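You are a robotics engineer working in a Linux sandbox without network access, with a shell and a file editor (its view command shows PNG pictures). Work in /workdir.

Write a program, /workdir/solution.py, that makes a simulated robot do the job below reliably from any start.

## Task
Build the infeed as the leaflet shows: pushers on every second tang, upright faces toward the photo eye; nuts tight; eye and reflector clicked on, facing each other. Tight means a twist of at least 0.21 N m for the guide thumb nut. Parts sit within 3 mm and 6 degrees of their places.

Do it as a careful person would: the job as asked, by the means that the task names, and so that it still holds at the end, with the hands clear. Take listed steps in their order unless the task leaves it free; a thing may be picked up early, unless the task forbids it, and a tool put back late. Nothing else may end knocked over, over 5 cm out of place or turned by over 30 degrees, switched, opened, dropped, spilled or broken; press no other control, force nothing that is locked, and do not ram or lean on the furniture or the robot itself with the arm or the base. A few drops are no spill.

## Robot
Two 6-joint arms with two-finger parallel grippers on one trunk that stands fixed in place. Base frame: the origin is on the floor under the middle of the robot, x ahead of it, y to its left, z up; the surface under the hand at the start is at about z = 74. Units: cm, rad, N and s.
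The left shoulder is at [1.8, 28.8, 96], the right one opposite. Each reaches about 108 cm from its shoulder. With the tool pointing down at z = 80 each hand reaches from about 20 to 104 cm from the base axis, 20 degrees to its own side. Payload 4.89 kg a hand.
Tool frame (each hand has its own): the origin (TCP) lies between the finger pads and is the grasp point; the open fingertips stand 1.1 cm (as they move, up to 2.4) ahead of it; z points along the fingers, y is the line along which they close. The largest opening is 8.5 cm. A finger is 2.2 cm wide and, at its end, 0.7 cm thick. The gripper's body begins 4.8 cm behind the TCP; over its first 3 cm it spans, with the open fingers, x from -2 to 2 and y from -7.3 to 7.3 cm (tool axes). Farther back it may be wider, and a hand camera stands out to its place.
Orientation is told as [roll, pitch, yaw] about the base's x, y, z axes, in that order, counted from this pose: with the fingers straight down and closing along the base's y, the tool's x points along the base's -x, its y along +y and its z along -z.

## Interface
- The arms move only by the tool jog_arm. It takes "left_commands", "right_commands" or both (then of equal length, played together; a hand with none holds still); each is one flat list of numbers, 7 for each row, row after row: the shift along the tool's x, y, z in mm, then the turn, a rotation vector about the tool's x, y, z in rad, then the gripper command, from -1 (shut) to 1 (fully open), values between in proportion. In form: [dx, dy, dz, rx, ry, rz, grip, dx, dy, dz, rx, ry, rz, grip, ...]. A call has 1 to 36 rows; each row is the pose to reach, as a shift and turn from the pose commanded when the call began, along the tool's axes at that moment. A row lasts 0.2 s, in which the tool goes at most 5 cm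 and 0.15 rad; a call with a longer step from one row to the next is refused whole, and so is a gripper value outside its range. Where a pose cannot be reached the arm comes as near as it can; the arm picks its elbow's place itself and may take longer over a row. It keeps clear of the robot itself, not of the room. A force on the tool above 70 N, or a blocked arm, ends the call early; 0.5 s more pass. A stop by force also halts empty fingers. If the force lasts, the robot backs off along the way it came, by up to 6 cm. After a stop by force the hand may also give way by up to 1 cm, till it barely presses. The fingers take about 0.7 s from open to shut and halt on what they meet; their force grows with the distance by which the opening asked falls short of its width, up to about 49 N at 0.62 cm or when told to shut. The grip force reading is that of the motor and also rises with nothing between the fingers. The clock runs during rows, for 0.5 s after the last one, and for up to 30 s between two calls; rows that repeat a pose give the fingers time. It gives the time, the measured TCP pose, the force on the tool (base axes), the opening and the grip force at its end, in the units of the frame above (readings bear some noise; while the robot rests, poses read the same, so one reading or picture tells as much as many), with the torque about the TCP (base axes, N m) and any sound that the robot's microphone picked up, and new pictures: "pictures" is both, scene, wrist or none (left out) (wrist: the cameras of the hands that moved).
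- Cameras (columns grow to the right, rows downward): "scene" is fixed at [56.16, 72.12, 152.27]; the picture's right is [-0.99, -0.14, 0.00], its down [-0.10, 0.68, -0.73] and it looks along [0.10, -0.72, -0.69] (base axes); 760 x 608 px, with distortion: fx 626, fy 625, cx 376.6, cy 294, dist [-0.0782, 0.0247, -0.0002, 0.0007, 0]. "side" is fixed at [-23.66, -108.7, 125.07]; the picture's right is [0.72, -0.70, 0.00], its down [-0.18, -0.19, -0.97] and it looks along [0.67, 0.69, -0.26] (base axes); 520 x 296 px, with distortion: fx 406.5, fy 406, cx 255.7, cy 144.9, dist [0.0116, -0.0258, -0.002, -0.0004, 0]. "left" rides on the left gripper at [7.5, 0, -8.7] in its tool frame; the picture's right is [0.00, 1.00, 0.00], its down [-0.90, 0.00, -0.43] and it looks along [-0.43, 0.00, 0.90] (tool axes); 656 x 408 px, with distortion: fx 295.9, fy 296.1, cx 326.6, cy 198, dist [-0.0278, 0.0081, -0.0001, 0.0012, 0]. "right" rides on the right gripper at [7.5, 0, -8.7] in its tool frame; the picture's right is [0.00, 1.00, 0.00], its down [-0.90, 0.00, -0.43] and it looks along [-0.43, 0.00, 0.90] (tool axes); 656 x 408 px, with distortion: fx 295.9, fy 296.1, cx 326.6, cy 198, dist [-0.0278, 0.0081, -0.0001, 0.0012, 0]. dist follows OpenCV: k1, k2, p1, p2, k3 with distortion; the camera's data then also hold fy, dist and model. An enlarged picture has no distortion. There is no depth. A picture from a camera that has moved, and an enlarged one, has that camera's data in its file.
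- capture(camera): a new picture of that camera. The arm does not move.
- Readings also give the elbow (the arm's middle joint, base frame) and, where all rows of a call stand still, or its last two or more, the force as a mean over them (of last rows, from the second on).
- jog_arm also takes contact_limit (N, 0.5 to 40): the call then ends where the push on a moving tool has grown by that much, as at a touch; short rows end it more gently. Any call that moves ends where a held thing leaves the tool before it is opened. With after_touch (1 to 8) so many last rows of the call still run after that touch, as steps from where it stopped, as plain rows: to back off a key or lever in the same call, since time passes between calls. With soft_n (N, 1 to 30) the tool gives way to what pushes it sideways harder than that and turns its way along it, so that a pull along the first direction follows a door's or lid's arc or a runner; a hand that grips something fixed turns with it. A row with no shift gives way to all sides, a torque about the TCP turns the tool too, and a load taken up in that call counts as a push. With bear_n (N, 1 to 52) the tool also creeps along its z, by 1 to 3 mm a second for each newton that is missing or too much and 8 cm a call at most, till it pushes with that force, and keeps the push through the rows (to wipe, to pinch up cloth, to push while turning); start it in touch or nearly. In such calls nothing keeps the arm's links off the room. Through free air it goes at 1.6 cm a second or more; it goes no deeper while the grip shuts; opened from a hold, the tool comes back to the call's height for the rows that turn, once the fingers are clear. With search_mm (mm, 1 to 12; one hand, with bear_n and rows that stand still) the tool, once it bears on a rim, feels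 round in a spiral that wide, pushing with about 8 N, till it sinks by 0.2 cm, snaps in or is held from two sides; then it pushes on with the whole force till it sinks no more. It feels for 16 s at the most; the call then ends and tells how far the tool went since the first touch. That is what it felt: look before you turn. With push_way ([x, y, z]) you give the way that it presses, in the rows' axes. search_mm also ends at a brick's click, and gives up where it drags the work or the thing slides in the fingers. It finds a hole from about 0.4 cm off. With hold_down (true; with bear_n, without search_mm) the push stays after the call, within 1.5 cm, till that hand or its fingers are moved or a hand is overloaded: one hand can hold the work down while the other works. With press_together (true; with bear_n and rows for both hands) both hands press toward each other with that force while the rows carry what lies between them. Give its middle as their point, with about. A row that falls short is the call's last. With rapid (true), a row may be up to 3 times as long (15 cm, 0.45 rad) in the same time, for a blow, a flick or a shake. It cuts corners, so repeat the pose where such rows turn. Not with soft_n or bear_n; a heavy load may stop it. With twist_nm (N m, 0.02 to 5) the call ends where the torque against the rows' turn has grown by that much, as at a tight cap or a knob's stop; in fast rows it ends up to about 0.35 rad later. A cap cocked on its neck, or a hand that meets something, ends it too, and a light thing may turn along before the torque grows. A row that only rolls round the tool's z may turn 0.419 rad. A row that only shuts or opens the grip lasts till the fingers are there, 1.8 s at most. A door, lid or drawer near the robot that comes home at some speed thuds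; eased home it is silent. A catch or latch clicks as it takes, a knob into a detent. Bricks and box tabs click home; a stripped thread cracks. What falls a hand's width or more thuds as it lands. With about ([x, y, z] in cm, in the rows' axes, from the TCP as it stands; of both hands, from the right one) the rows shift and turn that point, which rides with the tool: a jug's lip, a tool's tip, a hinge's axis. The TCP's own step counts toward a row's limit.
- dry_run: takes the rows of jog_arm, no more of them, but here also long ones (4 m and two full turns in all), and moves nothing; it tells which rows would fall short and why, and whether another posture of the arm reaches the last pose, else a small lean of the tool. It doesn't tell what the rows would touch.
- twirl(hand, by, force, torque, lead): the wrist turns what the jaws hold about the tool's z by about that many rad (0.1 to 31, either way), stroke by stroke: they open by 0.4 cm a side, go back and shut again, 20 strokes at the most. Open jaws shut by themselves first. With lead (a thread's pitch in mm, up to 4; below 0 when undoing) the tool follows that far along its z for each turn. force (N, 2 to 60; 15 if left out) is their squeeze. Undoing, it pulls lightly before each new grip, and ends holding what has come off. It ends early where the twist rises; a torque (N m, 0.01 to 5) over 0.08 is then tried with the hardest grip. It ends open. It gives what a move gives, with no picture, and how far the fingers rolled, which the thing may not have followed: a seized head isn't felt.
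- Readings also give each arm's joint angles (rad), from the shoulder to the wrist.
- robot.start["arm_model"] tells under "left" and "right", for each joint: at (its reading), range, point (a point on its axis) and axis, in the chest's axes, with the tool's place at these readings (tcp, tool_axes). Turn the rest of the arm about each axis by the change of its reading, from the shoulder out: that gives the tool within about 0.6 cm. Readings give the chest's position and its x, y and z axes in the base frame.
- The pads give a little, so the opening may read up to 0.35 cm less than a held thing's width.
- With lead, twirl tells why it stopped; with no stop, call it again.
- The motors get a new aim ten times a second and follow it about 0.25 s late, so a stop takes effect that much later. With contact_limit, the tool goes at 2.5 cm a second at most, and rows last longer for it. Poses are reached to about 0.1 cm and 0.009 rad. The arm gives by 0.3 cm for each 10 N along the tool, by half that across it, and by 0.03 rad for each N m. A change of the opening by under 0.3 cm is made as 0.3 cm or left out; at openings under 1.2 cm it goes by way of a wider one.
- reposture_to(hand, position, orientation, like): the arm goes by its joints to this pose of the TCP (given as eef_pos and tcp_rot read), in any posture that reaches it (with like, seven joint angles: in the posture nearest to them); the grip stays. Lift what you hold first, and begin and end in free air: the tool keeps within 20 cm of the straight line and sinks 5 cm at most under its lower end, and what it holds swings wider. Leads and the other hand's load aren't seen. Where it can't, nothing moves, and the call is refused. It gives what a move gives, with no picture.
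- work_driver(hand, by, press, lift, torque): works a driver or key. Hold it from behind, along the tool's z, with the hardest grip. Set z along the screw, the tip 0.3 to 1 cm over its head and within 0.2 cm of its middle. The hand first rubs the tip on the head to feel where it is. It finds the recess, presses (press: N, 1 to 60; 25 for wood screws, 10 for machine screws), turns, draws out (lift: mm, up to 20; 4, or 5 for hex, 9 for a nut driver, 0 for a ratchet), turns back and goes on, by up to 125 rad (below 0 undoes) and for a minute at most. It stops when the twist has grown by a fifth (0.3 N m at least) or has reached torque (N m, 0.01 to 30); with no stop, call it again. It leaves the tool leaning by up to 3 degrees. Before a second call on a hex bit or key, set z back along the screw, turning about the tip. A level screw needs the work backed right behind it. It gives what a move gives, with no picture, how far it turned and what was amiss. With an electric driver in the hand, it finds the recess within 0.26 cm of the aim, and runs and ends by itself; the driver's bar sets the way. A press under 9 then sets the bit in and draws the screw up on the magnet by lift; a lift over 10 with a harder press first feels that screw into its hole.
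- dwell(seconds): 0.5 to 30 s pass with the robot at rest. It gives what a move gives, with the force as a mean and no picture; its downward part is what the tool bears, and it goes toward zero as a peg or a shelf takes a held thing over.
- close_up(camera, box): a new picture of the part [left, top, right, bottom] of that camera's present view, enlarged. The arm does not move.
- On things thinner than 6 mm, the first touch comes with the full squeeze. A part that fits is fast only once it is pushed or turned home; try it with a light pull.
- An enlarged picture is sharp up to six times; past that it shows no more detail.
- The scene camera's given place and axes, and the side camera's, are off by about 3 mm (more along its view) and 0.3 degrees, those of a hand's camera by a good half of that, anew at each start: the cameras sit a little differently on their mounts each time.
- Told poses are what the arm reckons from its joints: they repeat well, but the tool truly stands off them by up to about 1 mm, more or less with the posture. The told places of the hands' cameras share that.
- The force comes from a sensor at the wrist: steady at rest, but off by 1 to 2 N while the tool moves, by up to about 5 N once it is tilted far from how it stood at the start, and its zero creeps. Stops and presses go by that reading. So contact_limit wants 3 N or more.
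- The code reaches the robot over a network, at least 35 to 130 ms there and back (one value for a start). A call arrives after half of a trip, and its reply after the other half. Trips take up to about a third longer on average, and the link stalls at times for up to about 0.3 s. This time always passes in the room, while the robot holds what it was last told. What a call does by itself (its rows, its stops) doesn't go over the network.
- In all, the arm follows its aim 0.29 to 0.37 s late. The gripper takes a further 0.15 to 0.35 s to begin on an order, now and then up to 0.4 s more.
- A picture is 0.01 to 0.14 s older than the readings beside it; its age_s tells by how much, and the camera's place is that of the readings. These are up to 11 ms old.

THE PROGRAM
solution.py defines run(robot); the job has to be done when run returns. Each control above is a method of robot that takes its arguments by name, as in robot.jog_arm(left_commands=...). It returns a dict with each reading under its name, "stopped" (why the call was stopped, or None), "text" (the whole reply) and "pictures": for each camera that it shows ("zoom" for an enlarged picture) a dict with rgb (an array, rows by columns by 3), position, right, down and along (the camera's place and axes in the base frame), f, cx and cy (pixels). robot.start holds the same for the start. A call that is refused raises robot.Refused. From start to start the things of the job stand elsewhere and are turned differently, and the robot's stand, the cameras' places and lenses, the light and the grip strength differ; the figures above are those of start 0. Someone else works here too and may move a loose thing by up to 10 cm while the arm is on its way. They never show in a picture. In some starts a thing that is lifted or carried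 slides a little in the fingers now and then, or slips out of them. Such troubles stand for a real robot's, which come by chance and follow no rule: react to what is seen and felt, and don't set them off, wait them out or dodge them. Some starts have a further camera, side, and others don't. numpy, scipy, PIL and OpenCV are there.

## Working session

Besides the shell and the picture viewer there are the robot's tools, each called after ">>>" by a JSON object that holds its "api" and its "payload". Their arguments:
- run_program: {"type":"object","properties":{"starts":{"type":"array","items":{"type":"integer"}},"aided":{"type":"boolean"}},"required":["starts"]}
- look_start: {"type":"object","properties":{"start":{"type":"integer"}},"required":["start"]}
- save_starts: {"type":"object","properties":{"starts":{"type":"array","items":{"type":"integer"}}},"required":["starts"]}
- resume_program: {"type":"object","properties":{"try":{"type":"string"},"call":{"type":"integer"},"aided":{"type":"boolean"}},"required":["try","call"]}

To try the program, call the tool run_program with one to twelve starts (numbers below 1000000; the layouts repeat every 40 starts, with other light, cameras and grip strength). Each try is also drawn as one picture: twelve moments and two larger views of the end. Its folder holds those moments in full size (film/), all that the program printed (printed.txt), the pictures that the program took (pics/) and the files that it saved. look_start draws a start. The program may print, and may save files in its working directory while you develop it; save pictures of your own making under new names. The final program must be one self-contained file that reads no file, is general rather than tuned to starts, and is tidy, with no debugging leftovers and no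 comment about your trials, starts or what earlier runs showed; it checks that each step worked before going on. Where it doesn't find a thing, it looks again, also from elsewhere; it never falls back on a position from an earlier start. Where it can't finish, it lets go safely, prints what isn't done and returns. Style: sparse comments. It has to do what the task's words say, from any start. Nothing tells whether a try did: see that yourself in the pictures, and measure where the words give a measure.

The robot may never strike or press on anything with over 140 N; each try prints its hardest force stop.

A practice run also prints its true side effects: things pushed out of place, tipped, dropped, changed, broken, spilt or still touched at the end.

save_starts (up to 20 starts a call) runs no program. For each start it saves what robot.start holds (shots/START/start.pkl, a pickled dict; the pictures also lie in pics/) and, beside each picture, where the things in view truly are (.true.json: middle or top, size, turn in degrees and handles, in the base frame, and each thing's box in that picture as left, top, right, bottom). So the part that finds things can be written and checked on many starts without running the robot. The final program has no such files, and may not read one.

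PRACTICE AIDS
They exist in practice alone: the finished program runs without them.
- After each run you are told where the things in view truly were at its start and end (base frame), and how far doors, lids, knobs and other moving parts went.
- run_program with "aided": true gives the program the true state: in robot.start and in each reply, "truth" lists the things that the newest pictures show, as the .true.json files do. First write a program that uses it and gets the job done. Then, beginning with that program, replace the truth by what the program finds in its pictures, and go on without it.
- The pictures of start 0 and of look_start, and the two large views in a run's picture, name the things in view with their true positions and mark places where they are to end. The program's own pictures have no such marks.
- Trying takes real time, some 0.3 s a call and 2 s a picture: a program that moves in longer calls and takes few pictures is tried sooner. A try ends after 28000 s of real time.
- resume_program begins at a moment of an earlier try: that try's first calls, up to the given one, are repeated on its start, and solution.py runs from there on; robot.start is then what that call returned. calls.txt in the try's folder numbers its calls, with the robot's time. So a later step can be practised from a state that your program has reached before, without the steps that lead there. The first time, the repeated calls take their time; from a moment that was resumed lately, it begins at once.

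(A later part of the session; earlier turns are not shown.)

```bash
cd /workdir && cat dev/d_kin.py dev/e_fit.py
```

```text
# ---------------------------------------------------------------- arm kinematics

class Kinematics:
    """Closed-form reach and wrist angle of one arm, in its elbow-up posture."""

    def __init__(self, start, hand):
        model = start["arm_model"][hand]
        point = np.array(model["point"]) + start["chest position"]
        axis = np.array(model["axis"])
        tcp = np.array(model["tcp"]) + start["chest position"]
        tool = np.array(model["tool_axes"])
        across = axis[1]

        def span(a, b):
            return np.linalg.norm(np.cross(a - b, across))

        self.base = point[0]
        self.side = (point[5] - point[0]) @ across
        self.upper, self.fore = span(point[3], point[1]), span(point[4], point[3])
        self.shortest, self.longest = 27.0, self.upper + self.fore
        self.link = abs((point[6] - point[5]) @ axis[5])
        self.length = (tcp - point[5]) @ tool[2]
        self.limit = model["range"][6][1]

    def solve(self, T):
        """For one pose or a stack: the arm's stretch in cm, the wrist's roll from its middle, and its bend."""
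        x, y, z, place = np.moveaxis(T[..., :3, :], -1, 0)
        centre = place - self.length * z - self.base
        radius = np.maximum(np.linalg.norm(centre[..., :2], axis=-1), abs(self.side) + 1e-6)
        swing = np.arctan2(centre[..., 1], centre[..., 0]) - np.arcsin(self.side / radius)
        across = np.stack([-np.sin(swing), np.cos(swing), 0 * swing], -1)
        ahead = np.cross(z, across)
        stretch = np.linalg.norm(centre - self.link * unit(ahead) - self.side * across, axis=-1)
        roll = np.arctan2(np.sum(ahead * y, -1), -np.sum(ahead * x, -1))
        return stretch, -roll, np.linalg.norm(ahead, axis=-1)

    def spare(self, T):
        """Spare reach in cm; negative where the arm cannot take the pose or back away from it."""
        stretch, roll, bend = self.solve(T)
        spare = np.minimum(self.longest - stretch, self.solve(T @ pose(-10 * Z))[0] - self.shortest)
        return np.where((np.abs(roll) < self.limit - 0.15) & (bend > 0.4), spare, -10.0)


# ---------------------------------------------------------------- fitting shapes to pictures

class View:
    """A picture with its camera, and what the grippers may hide in it."""

    def __init__(self, picture, correction=np.eye(4)):
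        self.rgb = picture["rgb"].astype(np.float32)
        axes = np.column_stack([picture["right"], picture["down"], picture["along"]])
        self.told = pose(picture["position"], Rotation.from_matrix(axes).as_matrix())
        self.T = self.told @ correction
        self.focal = np.array([picture["f"], picture.get("fy", picture["f"])])
        self.centre = np.array([picture["cx"], picture["cy"]])
        self.dist = np.array(picture.get("dist", np.zeros(5)), float)
        self.size = np.array(self.rgb.shape[1::-1])
        self.blockers = []

    def pixels(self, local):
        x, y = np.moveaxis(local[..., :2] / np.maximum(local[..., 2:], 0.05), -1, 0)
        k1, k2, p1, p2, k3 = self.dist
        r2 = np.minimum(x * x + y * y, 4.0)
        gain = 1 + r2 * (k1 + r2 * (k2 + r2 * k3))
        bent = [x * gain + 2 * p1 * x * y + p2 * (r2 + 2 * x * x), y * gain + p1 * (r2 + 2 * y * y) + 2 * p2 * x * y]
        return np.stack(bent, -1) * self.focal + self.centre

    def project(self, points):
        return self.pixels(apply(inv(self.T), points))

    def ground(self, pixels, height):
        """Where the rays through these pixels meet a level plane."""
        lens = np.array([[self.focal[0], 0, self.centre[0]], [0, self.focal[1], self.centre[1]], [0, 0, 1]])
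        flat = cv2.undistortPoints(np.asarray(pixels, float).reshape(-1, 1, 2), lens, self.dist)[:, 0]
        rays = np.c_[flat, np.ones(len(flat))] @ self.T[:3, :3].T
        return self.T[:3, 3] + rays * (height - self.T[2, 3]) / np.minimum(rays[:, 2:], -1e-3)

    def sample(self, pixels, image=None):
        pixels = np.asarray(pixels, np.float32)
        return cv2.remap(self.rgb if image is None else image, pixels[..., 0], pixels[..., 1], cv2.INTER_LINEAR,
                         borderMode=cv2.BORDER_REPLICATE)

    def sees(self, points, others=(), margin=3):
        local = apply(inv(self.T), points)
        pixels = self.pixels(local)
        seen = np.all((pixels > margin) & (pixels < self.size - 1 - margin), -1) & (local[..., 2] > 2)
        for shape, T in [*self.blockers, *others]:
            if seen.any():
                seen[seen] = ~shape.hides(T, self.T[:3, 3], points[seen], 0.06)
        return seen


class Edges:
    """The contrast across each visible edge point of a shape, out to `reach` on either side."""

    def __init__(self, view, shape, T, reach, others=()):
        self.view = view
        eye = apply(inv(T), view.T[:3, 3])
        sight = unit(eye - shape.points)
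        facing = np.sum(sight * shape.faces, 1), np.sum(sight * shape.others, 1)
        most, least = np.maximum(*facing), np.minimum(*facing)
        keep = np.where(shape.outline_only, (most > 0) & (least <= 0), most > 0.03)
        keep &= np.abs(np.sum(sight * shape.tangents, 1)) < 0.95
        lifted = apply(T, shape.points + 0.08 * unit(shape.faces + shape.others))
        keep[keep] = view.sees(lifted[keep], others)
        keep[keep] = ~shape.hides(T, view.T[:3, 3], lifted[keep])
        self.count = int(keep.sum())
        if not self.count:
            return
        self.points, self.weights = shape.points[keep], shape.weights[keep]
        local = apply(inv(view.T) @ T, self.points)
        self.scale = view.focal[0] / np.median(local[:, 2])
        self.start = view.pixels(local)
        along = unit(view.project(apply(T, self.points + 0.01 * shape.tangents[keep])) - self.start)
        self.across = along[:, ::-1] * [1, -1]
        self.span = int(reach * self.scale) + 4
        steps = np.arange(-self.span - 1, self.span + 2)
        line = self.start[:, None] + steps[:, None] * self.across[:, None]
        profile = sum(view.sample(line + s * along[:, None]) for s in (-2, -1, 0, 1, 2)) / 5
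        profile = ndimage.gaussian_filter1d(profile, 0.7, axis=1, mode="nearest")
        self.slope = np.linalg.norm(profile[:, 2:] - profile[:, :-2], axis=2)
        contrast = self.slope / (np.linalg.norm(profile[:, 1:-1], axis=2) + 50)
        peak = self.slope >= ndimage.maximum_filter1d(self.slope, 3, axis=1)
        peak[:, [0, -1]] = False
        self.strength = peak * contrast ** 2 / (contrast ** 2 + 0.07 ** 2)

    def offsets(self, T, camera=None):
        moved = self.view.pixels(apply(inv(self.view.T if camera is None else camera) @ T, self.points))
        return np.sum((moved - self.start) * self.across, 1)

    def nearest(self, expected, width):
        """Sub-pixel offset and weight of the best edge near each expected offset."""
        steps = np.arange(-self.span, self.span + 1)
        merit = self.strength * np.sqrt(self.slope) * np.exp(-0.5 * ((steps - expected[:, None]) / width) ** 2)
        rows, best = np.arange(self.count), np.clip(merit.argmax(1), 1, 2 * self.span - 1)
        a, b, c = (self.slope[rows, best + i] for i in (-1, 0, 1))
        fine = np.clip(0.5 * (c - a) / np.maximum(2 * b - a - c, 1e-6), -0.5, 0.5)
        return steps[best] + fine, self.strength[rows, best] * self.weights


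def robust_solve(groups, predict, prior, widths=(0.06, 0.04, 0.03)):
    """Parameters that bring predict(edges, parameters) onto the edges found; `prior` holds their spreads."""
    values = np.zeros(len(prior))
    step = np.eye(len(prior)) * 1e-4
    for width in widths:
        found = [g.nearest(predict(g, values), max(width * g.scale, 1.0)) for g in groups]
        for _ in range(3):
            normal = np.diag(1 / np.square(prior))
            pull = -normal @ values
            for g, (target, weight) in zip(groups, found):
                now = predict(g, values)
                slopes = np.stack([predict(g, values + s) - now for s in step], 1) / 1e-4
                spread = max(width * g.scale / 2, 0.5)
                weight = weight / (1 + ((target - now) / spread) ** 2) / (4 * spread ** 2)
                normal += slopes.T @ (slopes * weight[:, None])
                pull += slopes.T @ (weight * (target - now))
            values = values + np.linalg.solve(normal, pull)
    return values


def agreement(groups, T):
    """Share of the visible edge points that lie on an edge of the picture."""
    hit = total = 0.0
    for g in groups:
        now = g.offsets(T)
        width = max(0.04 * g.scale, 1.0)
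        target, weight = g.nearest(now, width)
        hit += np.sum(weight * np.exp(-0.5 * ((target - now) / width) ** 2))
        total += g.weights.sum()
    return hit / max(total, 1e-9)


def fit(views, shape, T, freedom, others=(), frame=None):
    """Moves a shape from T onto its edges in the views. Gives the pose, the agreement and the number of points.

    `freedom` is how far it may shift along and turn about the axes of `frame` (level, at its middle, if left out).
    """
    freedom = np.asarray(freedom, float)
    free = np.flatnonzero(freedom)
    frame = pose(apply(T, shape.middle)) if frame is None else frame
    lever = np.where(free < 3, 1.0, shape.radius)

    def moved(T, values):
        twist = np.zeros(6)
        twist[free] = values
        return frame @ pose(twist[:3], rot(twist[3:])) @ inv(frame) @ T

    def look(T, reach):
        return [g for g in (Edges(view, shape, T, reach, others) for view in views) if g.count]

    span = freedom[free] * lever
    for _ in range(2):
        groups = look(T, np.linalg.norm(span))
        if not groups:
            return T, 0.0, 0
        pitch = max(np.sort(span)[-3:].max() / 7, 0.03)
        axes = [np.arange(-int(s / pitch), int(s / pitch) + 1) * pitch for s in span]
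        grid = np.stack(np.meshgrid(*axes), -1).reshape(-1, len(free)) / lever
        score = -0.01 * np.linalg.norm(grid / freedom[free], axis=1) * sum(g.weights.sum() for g in groups)
        for g in groups:
            slopes = np.stack([g.offsets(moved(T, s)) for s in np.eye(len(free)) * 1e-3], 1) / 1e-3
            blur = max(0.6 * pitch * g.scale, 0.8)
            soft = np.minimum(ndimage.gaussian_filter1d(g.strength, blur, axis=1) * blur * 2.5,
                              ndimage.maximum_filter1d(g.strength, 2 * int(2 * blur) + 1, axis=1))
            index = np.clip(np.rint(grid @ slopes.T).astype(int) + g.span, 0, 2 * g.span)
            score += soft[np.arange(g.count), index] @ g.weights
        T = moved(T, grid[score.argmax()])
        if pitch < 0.07:
            break
        span = np.minimum(span, 1.5 * pitch)
    groups = look(T, 0.15)
    if not groups:
        return T, 0.0, 0
    T = moved(T, robust_solve(groups, lambda g, values: g.offsets(moved(T, values)), freedom[free] / 2))
    return T, agreement(groups, T), sum(g.count for g in groups)


def polish(views, shape, T, others):
    """As `fit`, but free in all six ways and from close to the mark."""
    def moved(T, twist):
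        return T @ pose(shape.middle + twist[:3], rot(twist[3:])) @ pose(-shape.middle)

    for width in (0.16, 0.1, 0.06, 0.04):
        groups = [g for g in (Edges(view, shape, T, 2 * width, others) for view in views) if g.count]
        prior = 0.2 / np.r_[1, 1, 1, shape.levers]
        T = moved(T, robust_solve(groups, lambda g, twist: g.offsets(moved(T, twist)), prior, [width]))
    return T, agreement(groups, T), sum(g.count for g in groups)


def calibrate(looks, shape, T):
    """The error of a hand camera's mount, from two sets of pictures of a level shape at opposite turns of the hand."""
    places = [fit(views, shape, T, (0.8, 0.8, 0.5, 0, 0, 0))[0][:3, 3] for views in looks]
    T = pose([*np.mean(places, 0)[:2], T[2, 3]], T[:3, :3])
    correction = pose(np.mean([(T[:3, 3] - place) @ views[0].told[:3, :3] for place, views in zip(places, looks)], 0))
    views = sum(looks, [])
    prior = [0.2, 0.2, 0.2, 0.003, 0.003, 0.003, 0.5, 0.5, 0.02]

    def placed(values):
        return pose(T[:3, 3] + [*values[6:8], 0], rot(Z * values[8]) @ T[:3, :3])

    def predict(edges, values):
        return edges.offsets(placed(values), edges.view.T @ pose(values[:3], rot(values[3:6])))

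    for width in (0.15, 0.08, 0.05):
        for view in views:
            view.T = view.told @ correction
        groups = [g for g in (Edges(view, shape, T, 2 * width) for view in views) if g.count]
        values = robust_solve(groups, predict, prior, (width, 0.7 * width))
        T, correction = placed(values), correction @ pose(values[:3], rot(values[3:6]))
    for view in views:
        view.T = view.told @ correction
    return correction, T, agreement([g for g in (Edges(view, shape, T, 0.1) for view in views) if g.count], T)
```

```bash
cd /workdir && cat dev/f_scene.py
```

```text
# ---------------------------------------------------------------- finding things

class Part:
    def __init__(self, kind, T, score=0.0):
        self.kind, self.T, self.score = kind, T, score

    @property
    def body(self):
        return self.kind.shape, self.T

    @property
    def middle(self):
        return apply(self.T, self.kind.shape.middle)


def cover(view, bodies, grow=0):
    """The pixels that these shapes take up."""
    mask = np.zeros(view.size[::-1], np.uint8)
    for shape, T in bodies:
        to_camera = inv(view.T) @ T
        for solid in shape.solids:
            local = apply(to_camera, solid)
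            if local[:, 2].min() > 0.5:
                cv2.fillConvexPoly(mask, cv2.convexHull(np.rint(view.pixels(local)).astype(np.int32)), 1)
    return cv2.dilate(mask, np.ones((2 * grow + 1,) * 2, np.uint8)) > 0


def has_paint(name, rgb, bench):
    """Tells the colours of the kit apart, relative to the colour of the bench."""
    relative = (rgb + 4) / (bench + 4)
    r, g, b = np.moveaxis(relative, -1, 0)
    most, least = np.maximum(np.maximum(r, g), b), np.minimum(np.minimum(r, g), b)
    if name == "warm":
        return (r > 1.9 * g) & (r > 2.2 * b) & (r > 0.45)
    if name == "green":
        return (g > 1.5 * r) & (g > 1.3 * b) & (g > 0.2)
    if name == "blue":
        return (b > 2.0 * r) & (b > 1.25 * g) & (b > 0.3)
    if name == "pale":
        return (least > 1.3) & (most < 1.6 * least)
    if name == "brass":
        return (r > 2.2 * b) & (g > 1.5 * b) & (r > 1.05 * g) & (r < 2.1 * g) & (r > 0.45)
    return most < (0.6 if name == "black" else 1.1)


def wrong_end(view, T, others):
    """Whether the picture contradicts an eye or reflector at T: its foot has a socket, its top is plain."""
    spots = grid_of(*[np.linspace(-0.6, 0.6, 9)] * 2)
    slope = np.c_[spots, np.ones(len(spots))]
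    for height, outward in ((0, -T[:3, 2]), (3.6, T[:3, 2])):
        points = apply(T, slope * [1, 1, height])
        sight = view.T[:3, 3] - points.mean(0)
        if view.focal[0] * (sight @ outward) / (sight @ sight) > 5 and view.sees(points, others).all():
            light = np.log(view.sample(view.project(points)[None])[0].sum(1) + 30)
            roughness = np.std(light - slope @ np.linalg.lstsq(slope, light, rcond=None)[0])
            return roughness > 0.17 if height else roughness < 0.12
    return False


def disc(radius):
    return cv2.getStructuringElement(cv2.MORPH_ELLIPSE, (2 * int(radius) + 1,) * 2)


def best_place(views, inside, outside, places):
    """Of these (x, y, yaw), the one where the inside points look brightest against the outside points."""
    total = np.zeros(len(places))
    cos, sin = np.cos(places[:, 2:]), np.sin(places[:, 2:])
    points = np.vstack([inside, outside])
    world = np.stack([places[:, :1] + cos * points[:, 0] - sin * points[:, 1],
                      places[:, 1:2] + sin * points[:, 0] + cos * points[:, 1], 0 * cos + points[:, 2]], -1)
    for view in views:
        light = np.log(cv2.GaussianBlur(view.rgb.min(2), (0, 0), 1.5) + 20)
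        light[cover(view, view.blockers, 3)] = np.nan
        light[[0, -1]] = light[:, [0, -1]] = np.nan
        for i in range(0, len(places), 5000):
            values = view.sample(view.project(world[i:i + 5000]), light)
            total[i:i + 5000] += np.nansum(np.clip(values[:, :len(inside)] - values[:, len(inside):], -0.3, 0.7), 1)
    return places[total.argmax()]


class Evidence:
    """What each pixel of a picture says for or against a part of one sort that is not yet accounted for."""

    def __init__(self, scene, view, kind):
        self.view, self.eye, self.votes = view, view.T[:3, 3], {}
        rows, columns = np.arange(1, view.size[1], 3), np.arange(1, view.size[0], 3)
        ends = view.ground(grid_of(rows, columns)[:, ::-1], TABLE)
        bodies = view.blockers + scene.bodies(sure=True) + [(SURROUNDINGS, scene.conveyor)]
        entries = np.array([np.ones(len(ends))] + [shape.hits(T, self.eye, ends).min(0) for shape, T in bodies])

        def image(values):
            return cv2.resize(np.float32(values).reshape(len(rows), -1), view.size, interpolation=cv2.INTER_NEAREST)

        self.depth = cv2.erode(image(entries.min(0) * np.linalg.norm(ends - self.eye, axis=1)), disc(2))
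        self.depth[[0, -1]] = self.depth[:, [0, -1]] = 0
        paints = {CONVEYOR: ("pale", "dark", "brass"), **{kind.shape: kind.paints for kind in KIT}}
        rgb = cv2.GaussianBlur(view.rgb, (0, 0), 0.7)
        own = np.any([has_paint(paint, rgb, scene.bench) for paint in kind.paints], 0)
        for paint in kind.paints:
            shows = np.array([False] + [paint in paints.get(shape, [paint]) for shape, _ in bodies])
            known = cv2.dilate(image(shows[entries.argmin(0)] | ~scene.on_bench(ends)), disc(4)) > 0
            found = has_paint("black" if paint == "dark" else paint, rgb, scene.bench)
            weight = 0.5 if paint == "dark" else 1
            self.votes[paint] = np.float32(np.where(found, weight * ~known, np.where(own, -0.2, -1)))

    def patches(self, least, most):
        """The pixels of each coloured patch whose area lies between these, largest first."""
        view = self.view
        mask = np.any([votes == 1 for votes in self.votes.values()], 0)
        scale = view.focal[0] / (self.eye[2] - TABLE)
        labels, count = ndimage.label(cv2.morphologyEx(np.uint8(mask), cv2.MORPH_OPEN, disc(0.2 * scale)))
        patches = [np.argwhere(labels == i + 1)[:, ::-1] for i in range(count)]
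        return sorted((pixels for pixels in patches if least < len(pixels) / scale ** 2 < most), key=len, reverse=True)

    def weigh(self, paint, points, normals):
        """The votes on the faces that these points of many poses turn to the camera."""
        sight = np.float32(self.eye) - points
        distance = np.linalg.norm(sight, axis=-1)
        pixels = self.view.project(points)
        shown = np.maximum(np.sum(sight * normals, -1), 0) / distance * (distance < self.view.sample(pixels, self.depth) + 0.2)
        return np.sum(shown * self.view.sample(pixels, self.votes[paint]), -1)


def likely_poses(evidence, kind, pixels, level):
    """Poses in which a part explains a patch of the first picture and the other pictures too, best first.

    If `level`, only those in which it rests on the bench or on a flat top of the infeed.
    """
    shape, rng = kind.shape, np.random.default_rng(len(pixels))
    count, climbers, tries = 2000, 24 if level else 48, 20
    rests = Rotation.from_matrix([kind.lying(down, (0, 0), 0)[:3, :3] for down, _ in kind.rests])

    def heights(turns):
        return -(turns.as_matrix()[:, 2] @ (shape.corners - shape.middle).T).min(1)

    def merits(turns, middles):
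        axes = np.swapaxes(turns.as_matrix(), 1, 2)
        middles[:, 2] = np.maximum(middles[:, 2], TABLE + heights(turns))
        return sum(e.weigh(paint, middles[:, None] + (skin[:, :3] - shape.middle) @ axes, skin[:, 3:] @ axes)
                   for paint, skin in kind.skins.items() for e in evidence)

    def drawn(near):
        """Random poses on the rays through the patch, at heights near these."""
        z = rng.choice(near, count) + rng.normal(0, 0.4, count)
        a, b = (evidence[0].view.ground(rng.choice(pixels, count), z[:, None]) for _ in range(2))
        yaws = heading((a - b).T) if kind.long else rng.uniform(0, 2 * np.pi, count)
        turns = rests[rng.integers(len(rests), size=count)]
        if not level:
            pitches = rng.normal(0, 0.2, count) if kind.long else np.arcsin(rng.uniform(-1, 1, count))
            turns = Rotation.from_euler("xy", np.c_[rng.uniform(0, 2 * np.pi, count), pitches])
        turns = Rotation.from_rotvec(np.outer(yaws, Z)) * turns
        middles = evidence[0].view.ground([pixels.mean(0)] * count, z[:, None]) + rng.normal(0, 0.3, (count, 3))
        middles += turns.apply(X) * rng.normal(0, 4 * kind.long, (count, 1))
        if level:
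            levels = heights(turns)[:, None] + TABLE + np.array([0, DECK, DECK + 1.19, DECK + 1.56])
            middles[:, 2] = levels[np.arange(count), np.abs(levels - z[:, None]).argmin(1)]
        best = np.argsort(-merits(turns, middles))[:climbers]
        return turns[best], middles[best]

    turns, middles = drawn(drawn(TABLE + np.arange(0.5, 10, 0.5))[1][:, 2])
    parent = np.repeat(np.arange(climbers), tries)
    for spread in np.geomspace(1.2 if kind.long else 0.7, 0.06, 12 if level else 20):
        steps = spread * rng.normal(size=(len(parent), 6)) * (rng.random((len(parent), 6)) < 0.5)
        steps[::tries] = 0
        if level:
            middles = middles[parent] + steps[:, :3] * [1, 1, 0]
            turns = Rotation.from_rotvec(steps[:, 3:] * Z / shape.radius) * turns[parent]
        else:
            middles = middles[parent] + turns[parent].apply(steps[:, :3])
            turns = turns[parent] * Rotation.from_rotvec(steps[:, 3:] / shape.levers)
        merit = merits(turns, middles).reshape(climbers, tries)
        best = merit.argmax(1) + tries * np.arange(climbers)
        turns, middles = turns[best], middles[best]
    merit, poses = merit.max(1), []
    for i in np.argsort(-merit)[:np.sum(merit > max(0.6 * merit.max(), 3))]:
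        T = kind.plain(pose(middles[i], turns[i].as_matrix()) @ pose(-shape.middle))
        if all(np.abs(apply(T - U, shape.corners)).max() > 0.6 for U in poses):
            poses.append(T)
    return poses


class Scene:
    """Where the conveyor, the leaflet and the parts are."""

    def __init__(self):
        self.conveyor = self.leaflet = self.bench = None
        self.loose, self.built, self.failed_grasps = [], [], []

    def bodies(self, without=None, sure=False, away_from=None):
        fixed = [(shape, T) for shape, T in ((CONVEYOR, self.conveyor), (LEAFLET, self.leaflet)) if T is not None]
        loose = [part for part in self.loose if (not sure or part.score > 0.88 or part.kind.long)
                 and (away_from is None or np.linalg.norm((part.middle - away_from)[:2]) > 2.2)]
        return fixed + [part.body for part in loose + self.built if part is not without]

    def on_bench(self, points, margin=0.0):
        local = apply(inv(self.conveyor), points)
        return (np.abs(local[..., 0] - 1.7) < 65 - margin) & (np.abs(local[..., 1] - 8.2) < 35 - margin)

    def find_conveyor(self, views):
        pairs = [((x, s * a), (x, s * b)) for x in np.linspace(-13, 14, 7) for s in (1, -1)
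                 for a, b in ((2, 0.6), (5.2, 6.9))]
        pairs += [((a, y), (b, y)) for y in (-5, -2.2, 2.2, 5) for a, b in ((-13.6, -15.4), (14.2, 18.8))]
        pairs += [((14.0, y), (16.4, y)) for y in (-4, 4)] * 3
        inside, outside = (np.c_[side, np.full(len(side), TABLE + DECK)] for side in np.swapaxes(pairs, 0, 1))
        place = best_place(views, inside, outside, grid_of(np.arange(58, 98, 0.8), np.arange(-30, 42, 0.8),
                                                           np.arange(-0.15, 0.16, 0.075) - np.pi / 2))
        place = best_place(views, inside, outside, place + grid_of(np.arange(-1, 1.1, 0.25), np.arange(-3, 3.1, 0.25),
                                                                   np.arange(-0.06, 0.07, 0.02)))
        T = pose((*place[:2], TABLE + DECK), rot(Z * place[2]))
        T, score, _ = fit(views, CONVEYOR, T, (0.6, 1.2, 0, 0, 0, 0.03))
        self.conveyor = T if score > 0.4 else None
        return self.conveyor is not None

    def find_leaflet(self, views):
        pairs = [((x, 1.0), (x, -1.5)) for x in np.linspace(-20, 20, 11)]
        pairs += [((s * 20.2, up), (s * 22.5, up)) for up in (1, 3, 6, 10, 15) for s in (1, -1)]
        inside, outside = (np.c_[side[:, 0], side[:, 1] * 0.48 - 9.4, side[:, 1] * 0.88 + TABLE]
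                           for side in np.swapaxes(pairs, 0, 1))
        around = grid_of(np.arange(16, 38, 0.8), np.arange(-16, 20, 1.0), np.arange(-0.28, 0.29, 0.035))
        place = best_place(views, inside, outside, around + [*self.conveyor[:2, 3], heading(self.conveyor[:, 0])])
        T = pose((*place[:2], TABLE), rot(Z * place[2]))
        self.leaflet = fit(views, LEAFLET, T, (0.8, 0.8, 0, 0, 0, 0.03), self.bodies())[0]

    def open_bench(self, view, bodies, grow=2):
        """The pixels that show the bench or something not yet known on it."""
        columns, rows = np.arange(0, view.size[0] + 7, 8), np.arange(0, view.size[1] + 7, 8)
        local = apply(inv(self.conveyor), view.ground(grid_of(rows, columns)[:, ::-1], TABLE + 1))
        depth = np.minimum(64.3 - np.abs(local[:, 0] - 1.7), 35 - np.abs(local[:, 1] - 8)).reshape(len(rows), -1)
        pixels = grid_of(np.arange(view.size[1]), np.arange(view.size[0]))[:, ::-1].reshape(*view.size[::-1], 2)
        inside = view.sample(pixels / 8, np.clip(depth, -20, 20).astype(np.float32)) > 0
        return inside & ~cover(view, view.blockers, 4) & ~cover(view, bodies, grow)

    def colours(self, view, part, others):
        """For rays that should meet the coloured faces of a part: whether the picture has that colour there."""
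        shape, eye = part.kind.shape, view.T[:3, 3]
        steps = np.linspace(-0.9, 0.9, 7)
        inner = apply(part.T, shape.middle + grid_of(steps, steps, steps) * np.ptp(shape.corners, axis=0) / 2)
        entries = shape.hits(part.T, eye, inner)
        met = np.isfinite(entries.min(0)) & np.isin(entries.argmin(0), part.kind.painted)
        points = eye + (inner[met] - eye) * (entries.min(0)[met, None] - 0.005)
        points = points[view.sees(points, others)]
        if not len(points):
            return np.zeros(0, bool)
        rgb = view.sample(view.project(points)[None])[0]
        matches = has_paint(part.kind.paint, rgb, self.bench)
        relative = rgb / self.bench
        glare = (relative.min(1) > 0.75) & (relative.min(1) + relative.max(1) > 2.3)
        return matches[matches | ~glare]

    def nearest_views(self, views, part, others, share=0.25):
        spots = apply(part.T, part.kind.shape.corners * 0.5 + part.kind.shape.middle * 0.5)
        if part.kind.long:
            spots = apply(part.T, part.kind.shape.points[::9])
        views = [view for view in views if view.sees(spots, others).mean() > share]
        return sorted(views, key=lambda view: np.linalg.norm(view.T[:3, 3] - part.middle) / view.focal[0])[:4]

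    def settle(self, views, part, reach, others):
        """Fits a part by sliding and turning it where it lies."""
        kind = part.kind
        turn = 0 if kind.turned and abs(part.T[2, 2]) > 0.99 else min(reach / kind.shape.radius, 0.25)
        return self.rated(views, kind, *fit(views, kind.shape, part.T, (reach, reach, 0, 0, 0, turn), others), others)

    def rated(self, views, kind, T, score, count, others):
        """The part as fitted. Its score is 0 unless edges and colour bear it out."""
        found = Part(kind, T)
        if count > 0.1 * len(kind.shape.points):
            matches = np.concatenate([self.colours(view, found, others) for view in views])
            share = (matches.sum() + 8) / (len(matches) + 10)
            flipped = kind in (EYE, REFLECTOR) and any(wrong_end(view, T, others) for view in views)
            if score > 0.4 and share > (0.3 if kind is GUIDE else 0.7) and not flipped:
                found.score = score + 0.3 * share
        return found

    def reconsider(self, views, part, others):
        """Of all the ways in which a part may lie at its spot, the one that fits the pictures best."""
        kind, pixel = part.kind, views[-1].project(part.middle)

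        def bearing(T):
            return heading(T[:, 0 if kind.long or abs(T[2, 2]) > 0.7 else 2])

        found = [part]
        for (down, _), quarter in itertools.product(kind.rests, range(0, 4, 1 + kind.long)):
            T = kind.lying(down, (0, 0), 0)
            place = views[-1].ground([pixel], apply(T, kind.shape.middle)[2])[0]
            T = kind.lying(down, place, bearing(part.T) - bearing(T) + quarter * np.pi / 2)
            found.append(self.settle(views, Part(kind, T), 1.5 if kind.long else 0.6, others))
        return max(found, key=lambda other: other.score + 0.02 * (other is part))

    def admit(self, part):
        """Lists a part unless a better one takes up its place, or the kit has enough better ones."""
        rivals = [other for other in self.loose if np.linalg.norm(other.middle - part.middle) < 1.8]
        if part.score > max([0.6] + [other.score for other in rivals]):
            self.loose = [other for other in self.loose if other not in rivals] + [part]
            ranked = sorted((other for other in self.loose if other.kind is part.kind), key=lambda other: -other.score)
            for other in ranked[KIT[part.kind] - sum(other.kind is part.kind for other in self.built):]:
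                self.loose.remove(other)

    def locate(self, views, kind, pixels):
        """Lists the part that makes a patch in the first view, however it lies."""
        others, evidence = self.bodies(sure=True), [Evidence(self, view, kind) for view in views]
        found = [self.settle(views, Part(kind, T), 0.4, others) for T in likely_poses(evidence, kind, pixels, True)[:10]]
        if max([0] + [part.score for part in found]) < 1:
            for T in likely_poses(evidence, kind, pixels, False)[:20]:
                T, score, count = polish(views, kind.shape, T, others)
                found.append(self.rated(views, kind, kind.plain(T), score - 0.04, count, others))
        best = max(found, key=lambda part: part.score, default=None)
        if best and kind is GUIDE:
            best = self.reconsider(views, best, others)
        if best and best.score > 0.78:
            self.admit(best)

    def guesses(self, view, kind, blob, free, rests):
        """Poses of a small part that fill a blob of its colour, best first."""
        rows, columns = np.nonzero(blob)
        centre = np.array([columns.mean(), rows.mean()])
        pad = int(4 * view.focal[0] / np.linalg.norm(view.ground([centre], TABLE)[0] - view.T[:3, 3]))
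        corner = np.maximum(centre.astype(int) - pad, 0)
        window = np.s_[corner[1]:int(centre[1]) + pad, corner[0]:int(centre[0]) + pad]
        found = []
        for down, _ in rests:
            for yaw in np.arange(1 if kind.turned and abs(down[2]) > 0.99 else 24) * np.pi / 12:
                height, aim = apply(kind.lying(down, (0, 0), yaw), kind.shape.middle)[2], centre
                for _ in range(3):
                    T = kind.lying(down, view.ground([aim], height)[0], yaw)
                    shown = np.zeros(free[window].shape, np.uint8)
                    for i in kind.painted:
                        outline = np.rint((view.project(apply(T, kind.shape.solids[i])) - corner) * 4)
                        cv2.fillConvexPoly(shown, cv2.convexHull(outline.astype(np.int32)), 1, shift=2)
                    shown = (shown > 0) & free[window]
                    if not shown.any():
                        break
                    aim = aim + centre - corner - np.argwhere(shown).mean(0)[::-1]
                else:
                    found.append((np.sum(shown & blob[window]) / np.sum(shown | blob[window]), T))
        return [T for overlap, T in sorted(found, key=lambda guess: -guess[0]) if overlap > 0.55]

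    def blobs(self, views, paint):
        """Patches of a colour that a small part on the bench might make, largest first."""
        found = []
        for view in views:
            free = ~cover(view, view.blockers, 4) & ~cover(view, self.bodies(sure=True), 1)
            mask = has_paint(paint, cv2.GaussianBlur(view.rgb, (0, 0), 0.7), self.bench) & free
            scale = view.focal[0] / (view.T[2, 3] - TABLE)
            mask = cv2.morphologyEx(mask.astype(np.uint8), cv2.MORPH_OPEN, disc(0.2 * scale))
            count, labels, stats, centres = cv2.connectedComponentsWithStats(mask)
            for i in range(1, count):
                spot = view.ground([centres[i]], TABLE + 2)[0]
                ray = spot - view.T[:3, 3]
                area = stats[i, 4] * (ray @ view.T[:3, 2]) ** 3 / np.linalg.norm(ray) / view.focal[0] ** 2
                if 1.2 < area < 22 and self.on_bench(spot, -3):
                    found.append((stats[i, 4], view, labels == i, free, spot))
        return [blob[1:] for blob in sorted(found, key=lambda blob: -blob[0])]

    def find_small(self, views, paint, kinds):
        for view, blob, free, spot in self.blobs(views, paint):
            for kind in kinds:
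                if np.sum(blob & cover(view, self.bodies(sure=True))) > 0.5 * blob.sum():
                    break
                tried = []
                for T in self.guesses(view, kind, blob, free, kind.rests[:1 + (kind is EYE)]):
                    if len(tried) < 4 and all(np.linalg.norm(rotvec(inv(T) @ U)) > 0.4 for U in tried):
                        tried.append(T)
                        others = self.bodies(away_from=spot)
                        near = self.nearest_views(views, Part(kind, T), others)
                        self.admit(self.settle(near, Part(kind, T), 0.35, others))

    def find_nuts(self, views):
        """An upright nut shows a black hole in an even, dark ring."""
        cell = 0.15
        xs, ys = np.arange(-29, 36, cell) + self.conveyor[0, 3], np.arange(-68, 65, cell) + self.conveyor[1, 3]
        plane = grid_of(xs, ys, [TABLE + 3.2]).reshape(len(xs), len(ys), 3)
        ring = disc(7) - np.pad(disc(4), 3)
        spots = []
        for view in views:
            grey = (view.rgb / self.bench).mean(2).astype(np.float32)
            grey[cover(view, view.blockers, 4) | cover(view, self.bodies(sure=True))] = 9
            grey[[0, -1]] = grey[:, [0, -1]] = 9
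            level = np.log(cv2.GaussianBlur(view.sample(view.project(plane), grey), (0, 0), 0.7) + 0.05)
            depth = (cv2.erode(level, ring) - level) * (cv2.dilate(level, ring) < 0.3)
            peaks = np.argwhere((depth > 0.3) & (depth >= cv2.dilate(depth, disc(8))))
            spots += [(depth[i, j], plane[i, j]) for i, j in peaks]
        tried = []
        for _, spot in sorted(spots, key=lambda spot: -spot[0])[:30]:
            if all(np.linalg.norm(spot - other) > 0.8 for other in tried):
                tried.append(spot)
                part, others = Part(NUT, NUT.lying(-Z, spot, 0)), self.bodies(away_from=spot)
                self.admit(self.settle(self.nearest_views(views, part, others), part, 0.3, others))

    def find_long(self, views, kind):
        cell = 0.4
        xs, ys = np.arange(-30, 46, cell) + self.conveyor[0, 3], np.arange(-70, 70, cell) + self.conveyor[1, 3]
        ground = grid_of(xs, ys, [TABLE + 1.0]).reshape(len(xs), len(ys), 3)
        votes, looks = np.zeros((2, len(xs), len(ys)), np.float32)
        for view in views:
            free = self.open_bench(view, self.bodies())
            free[[0, -1]] = free[:, [0, -1]] = False
            pixels = view.project(ground)
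            looks += view.sample(pixels, free.astype(np.float32))
            votes += view.sample(pixels, (free & has_paint(kind.paint, view.rgb, self.bench)).astype(np.float32))
        evidence = (votes - 0.3 * looks) / np.maximum(looks, 1)
        half_width = np.ptp(kind.shape.corners[:, 1]) / 2
        offsets = grid_of(np.arange(-40, 41) * cell, np.arange(-40, 41) * cell).reshape(81, 81, 2)
        yaws = np.arange(60) * np.pi / 60
        for _ in range(4):
            if np.sum(evidence > 0.2) * cell ** 2 < 15 or not self.lacks(kind):
                return
            scores = []
            for yaw in yaws:
                along, across = np.abs(np.moveaxis(offsets @ rot(Z * yaw)[:2, :2], -1, 0))
                inside = (along < 13.5) & (across < half_width)
                rim = (along < 15) & (across < half_width + 0.8) & ~inside
                scores.append(cv2.filter2D(evidence, -1, ((inside - 0.6 * rim) / inside.sum()).astype(np.float32)))
            k, i, j = np.unravel_index(np.argmax(scores), (len(yaws), len(xs), len(ys)))
            if scores[k][i, j] < 0.17:
                return
            others = self.bodies()
            for flip in (0, np.pi)[:3 - len(kind.twins)]:
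                part = Part(kind, kind.lying(-Z, ground[i, j], yaws[k] + flip))
                self.admit(self.settle(self.nearest_views(views, part, others), part, 1.5, others))
            along, across = np.abs(np.moveaxis((ground - ground[i, j]) @ rot(Z * yaws[k]), -1, 0))[:2]
            evidence[(along < 14.5) & (across < half_width + 0.7)] = 0

    def lacks(self, kind):
        return sum(part.kind is kind and part.score > 0.72 for part in self.loose + self.built) < KIT[kind]

    def review(self, views):
        """Refits the loose parts in sight, and forgets those that are not there."""
        bare = [view.rgb[self.open_bench(view, self.bodies())][::7] for view in views]
        if sum(map(len, bare)) > 500:
            self.bench = np.median(np.vstack(bare), 0)
        for part in list(self.loose):
            others = self.bodies(part)
            near = self.nearest_views(views, part, others, 0.7)
            if near:
                self.loose.remove(part)
                self.admit(self.settle(near, part, 0.4, others))

    def observe(self, views):
        """Brings the list of loose parts up to date with wide pictures."""
        self.review(views)
        self.find_small(views, "blue", [EYE])
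        self.find_small(views, "warm", [PUSHER, REFLECTOR])
        self.find_long(views, STRIP)
        self.find_long(views, GUIDE)
        self.find_nuts(views)
```

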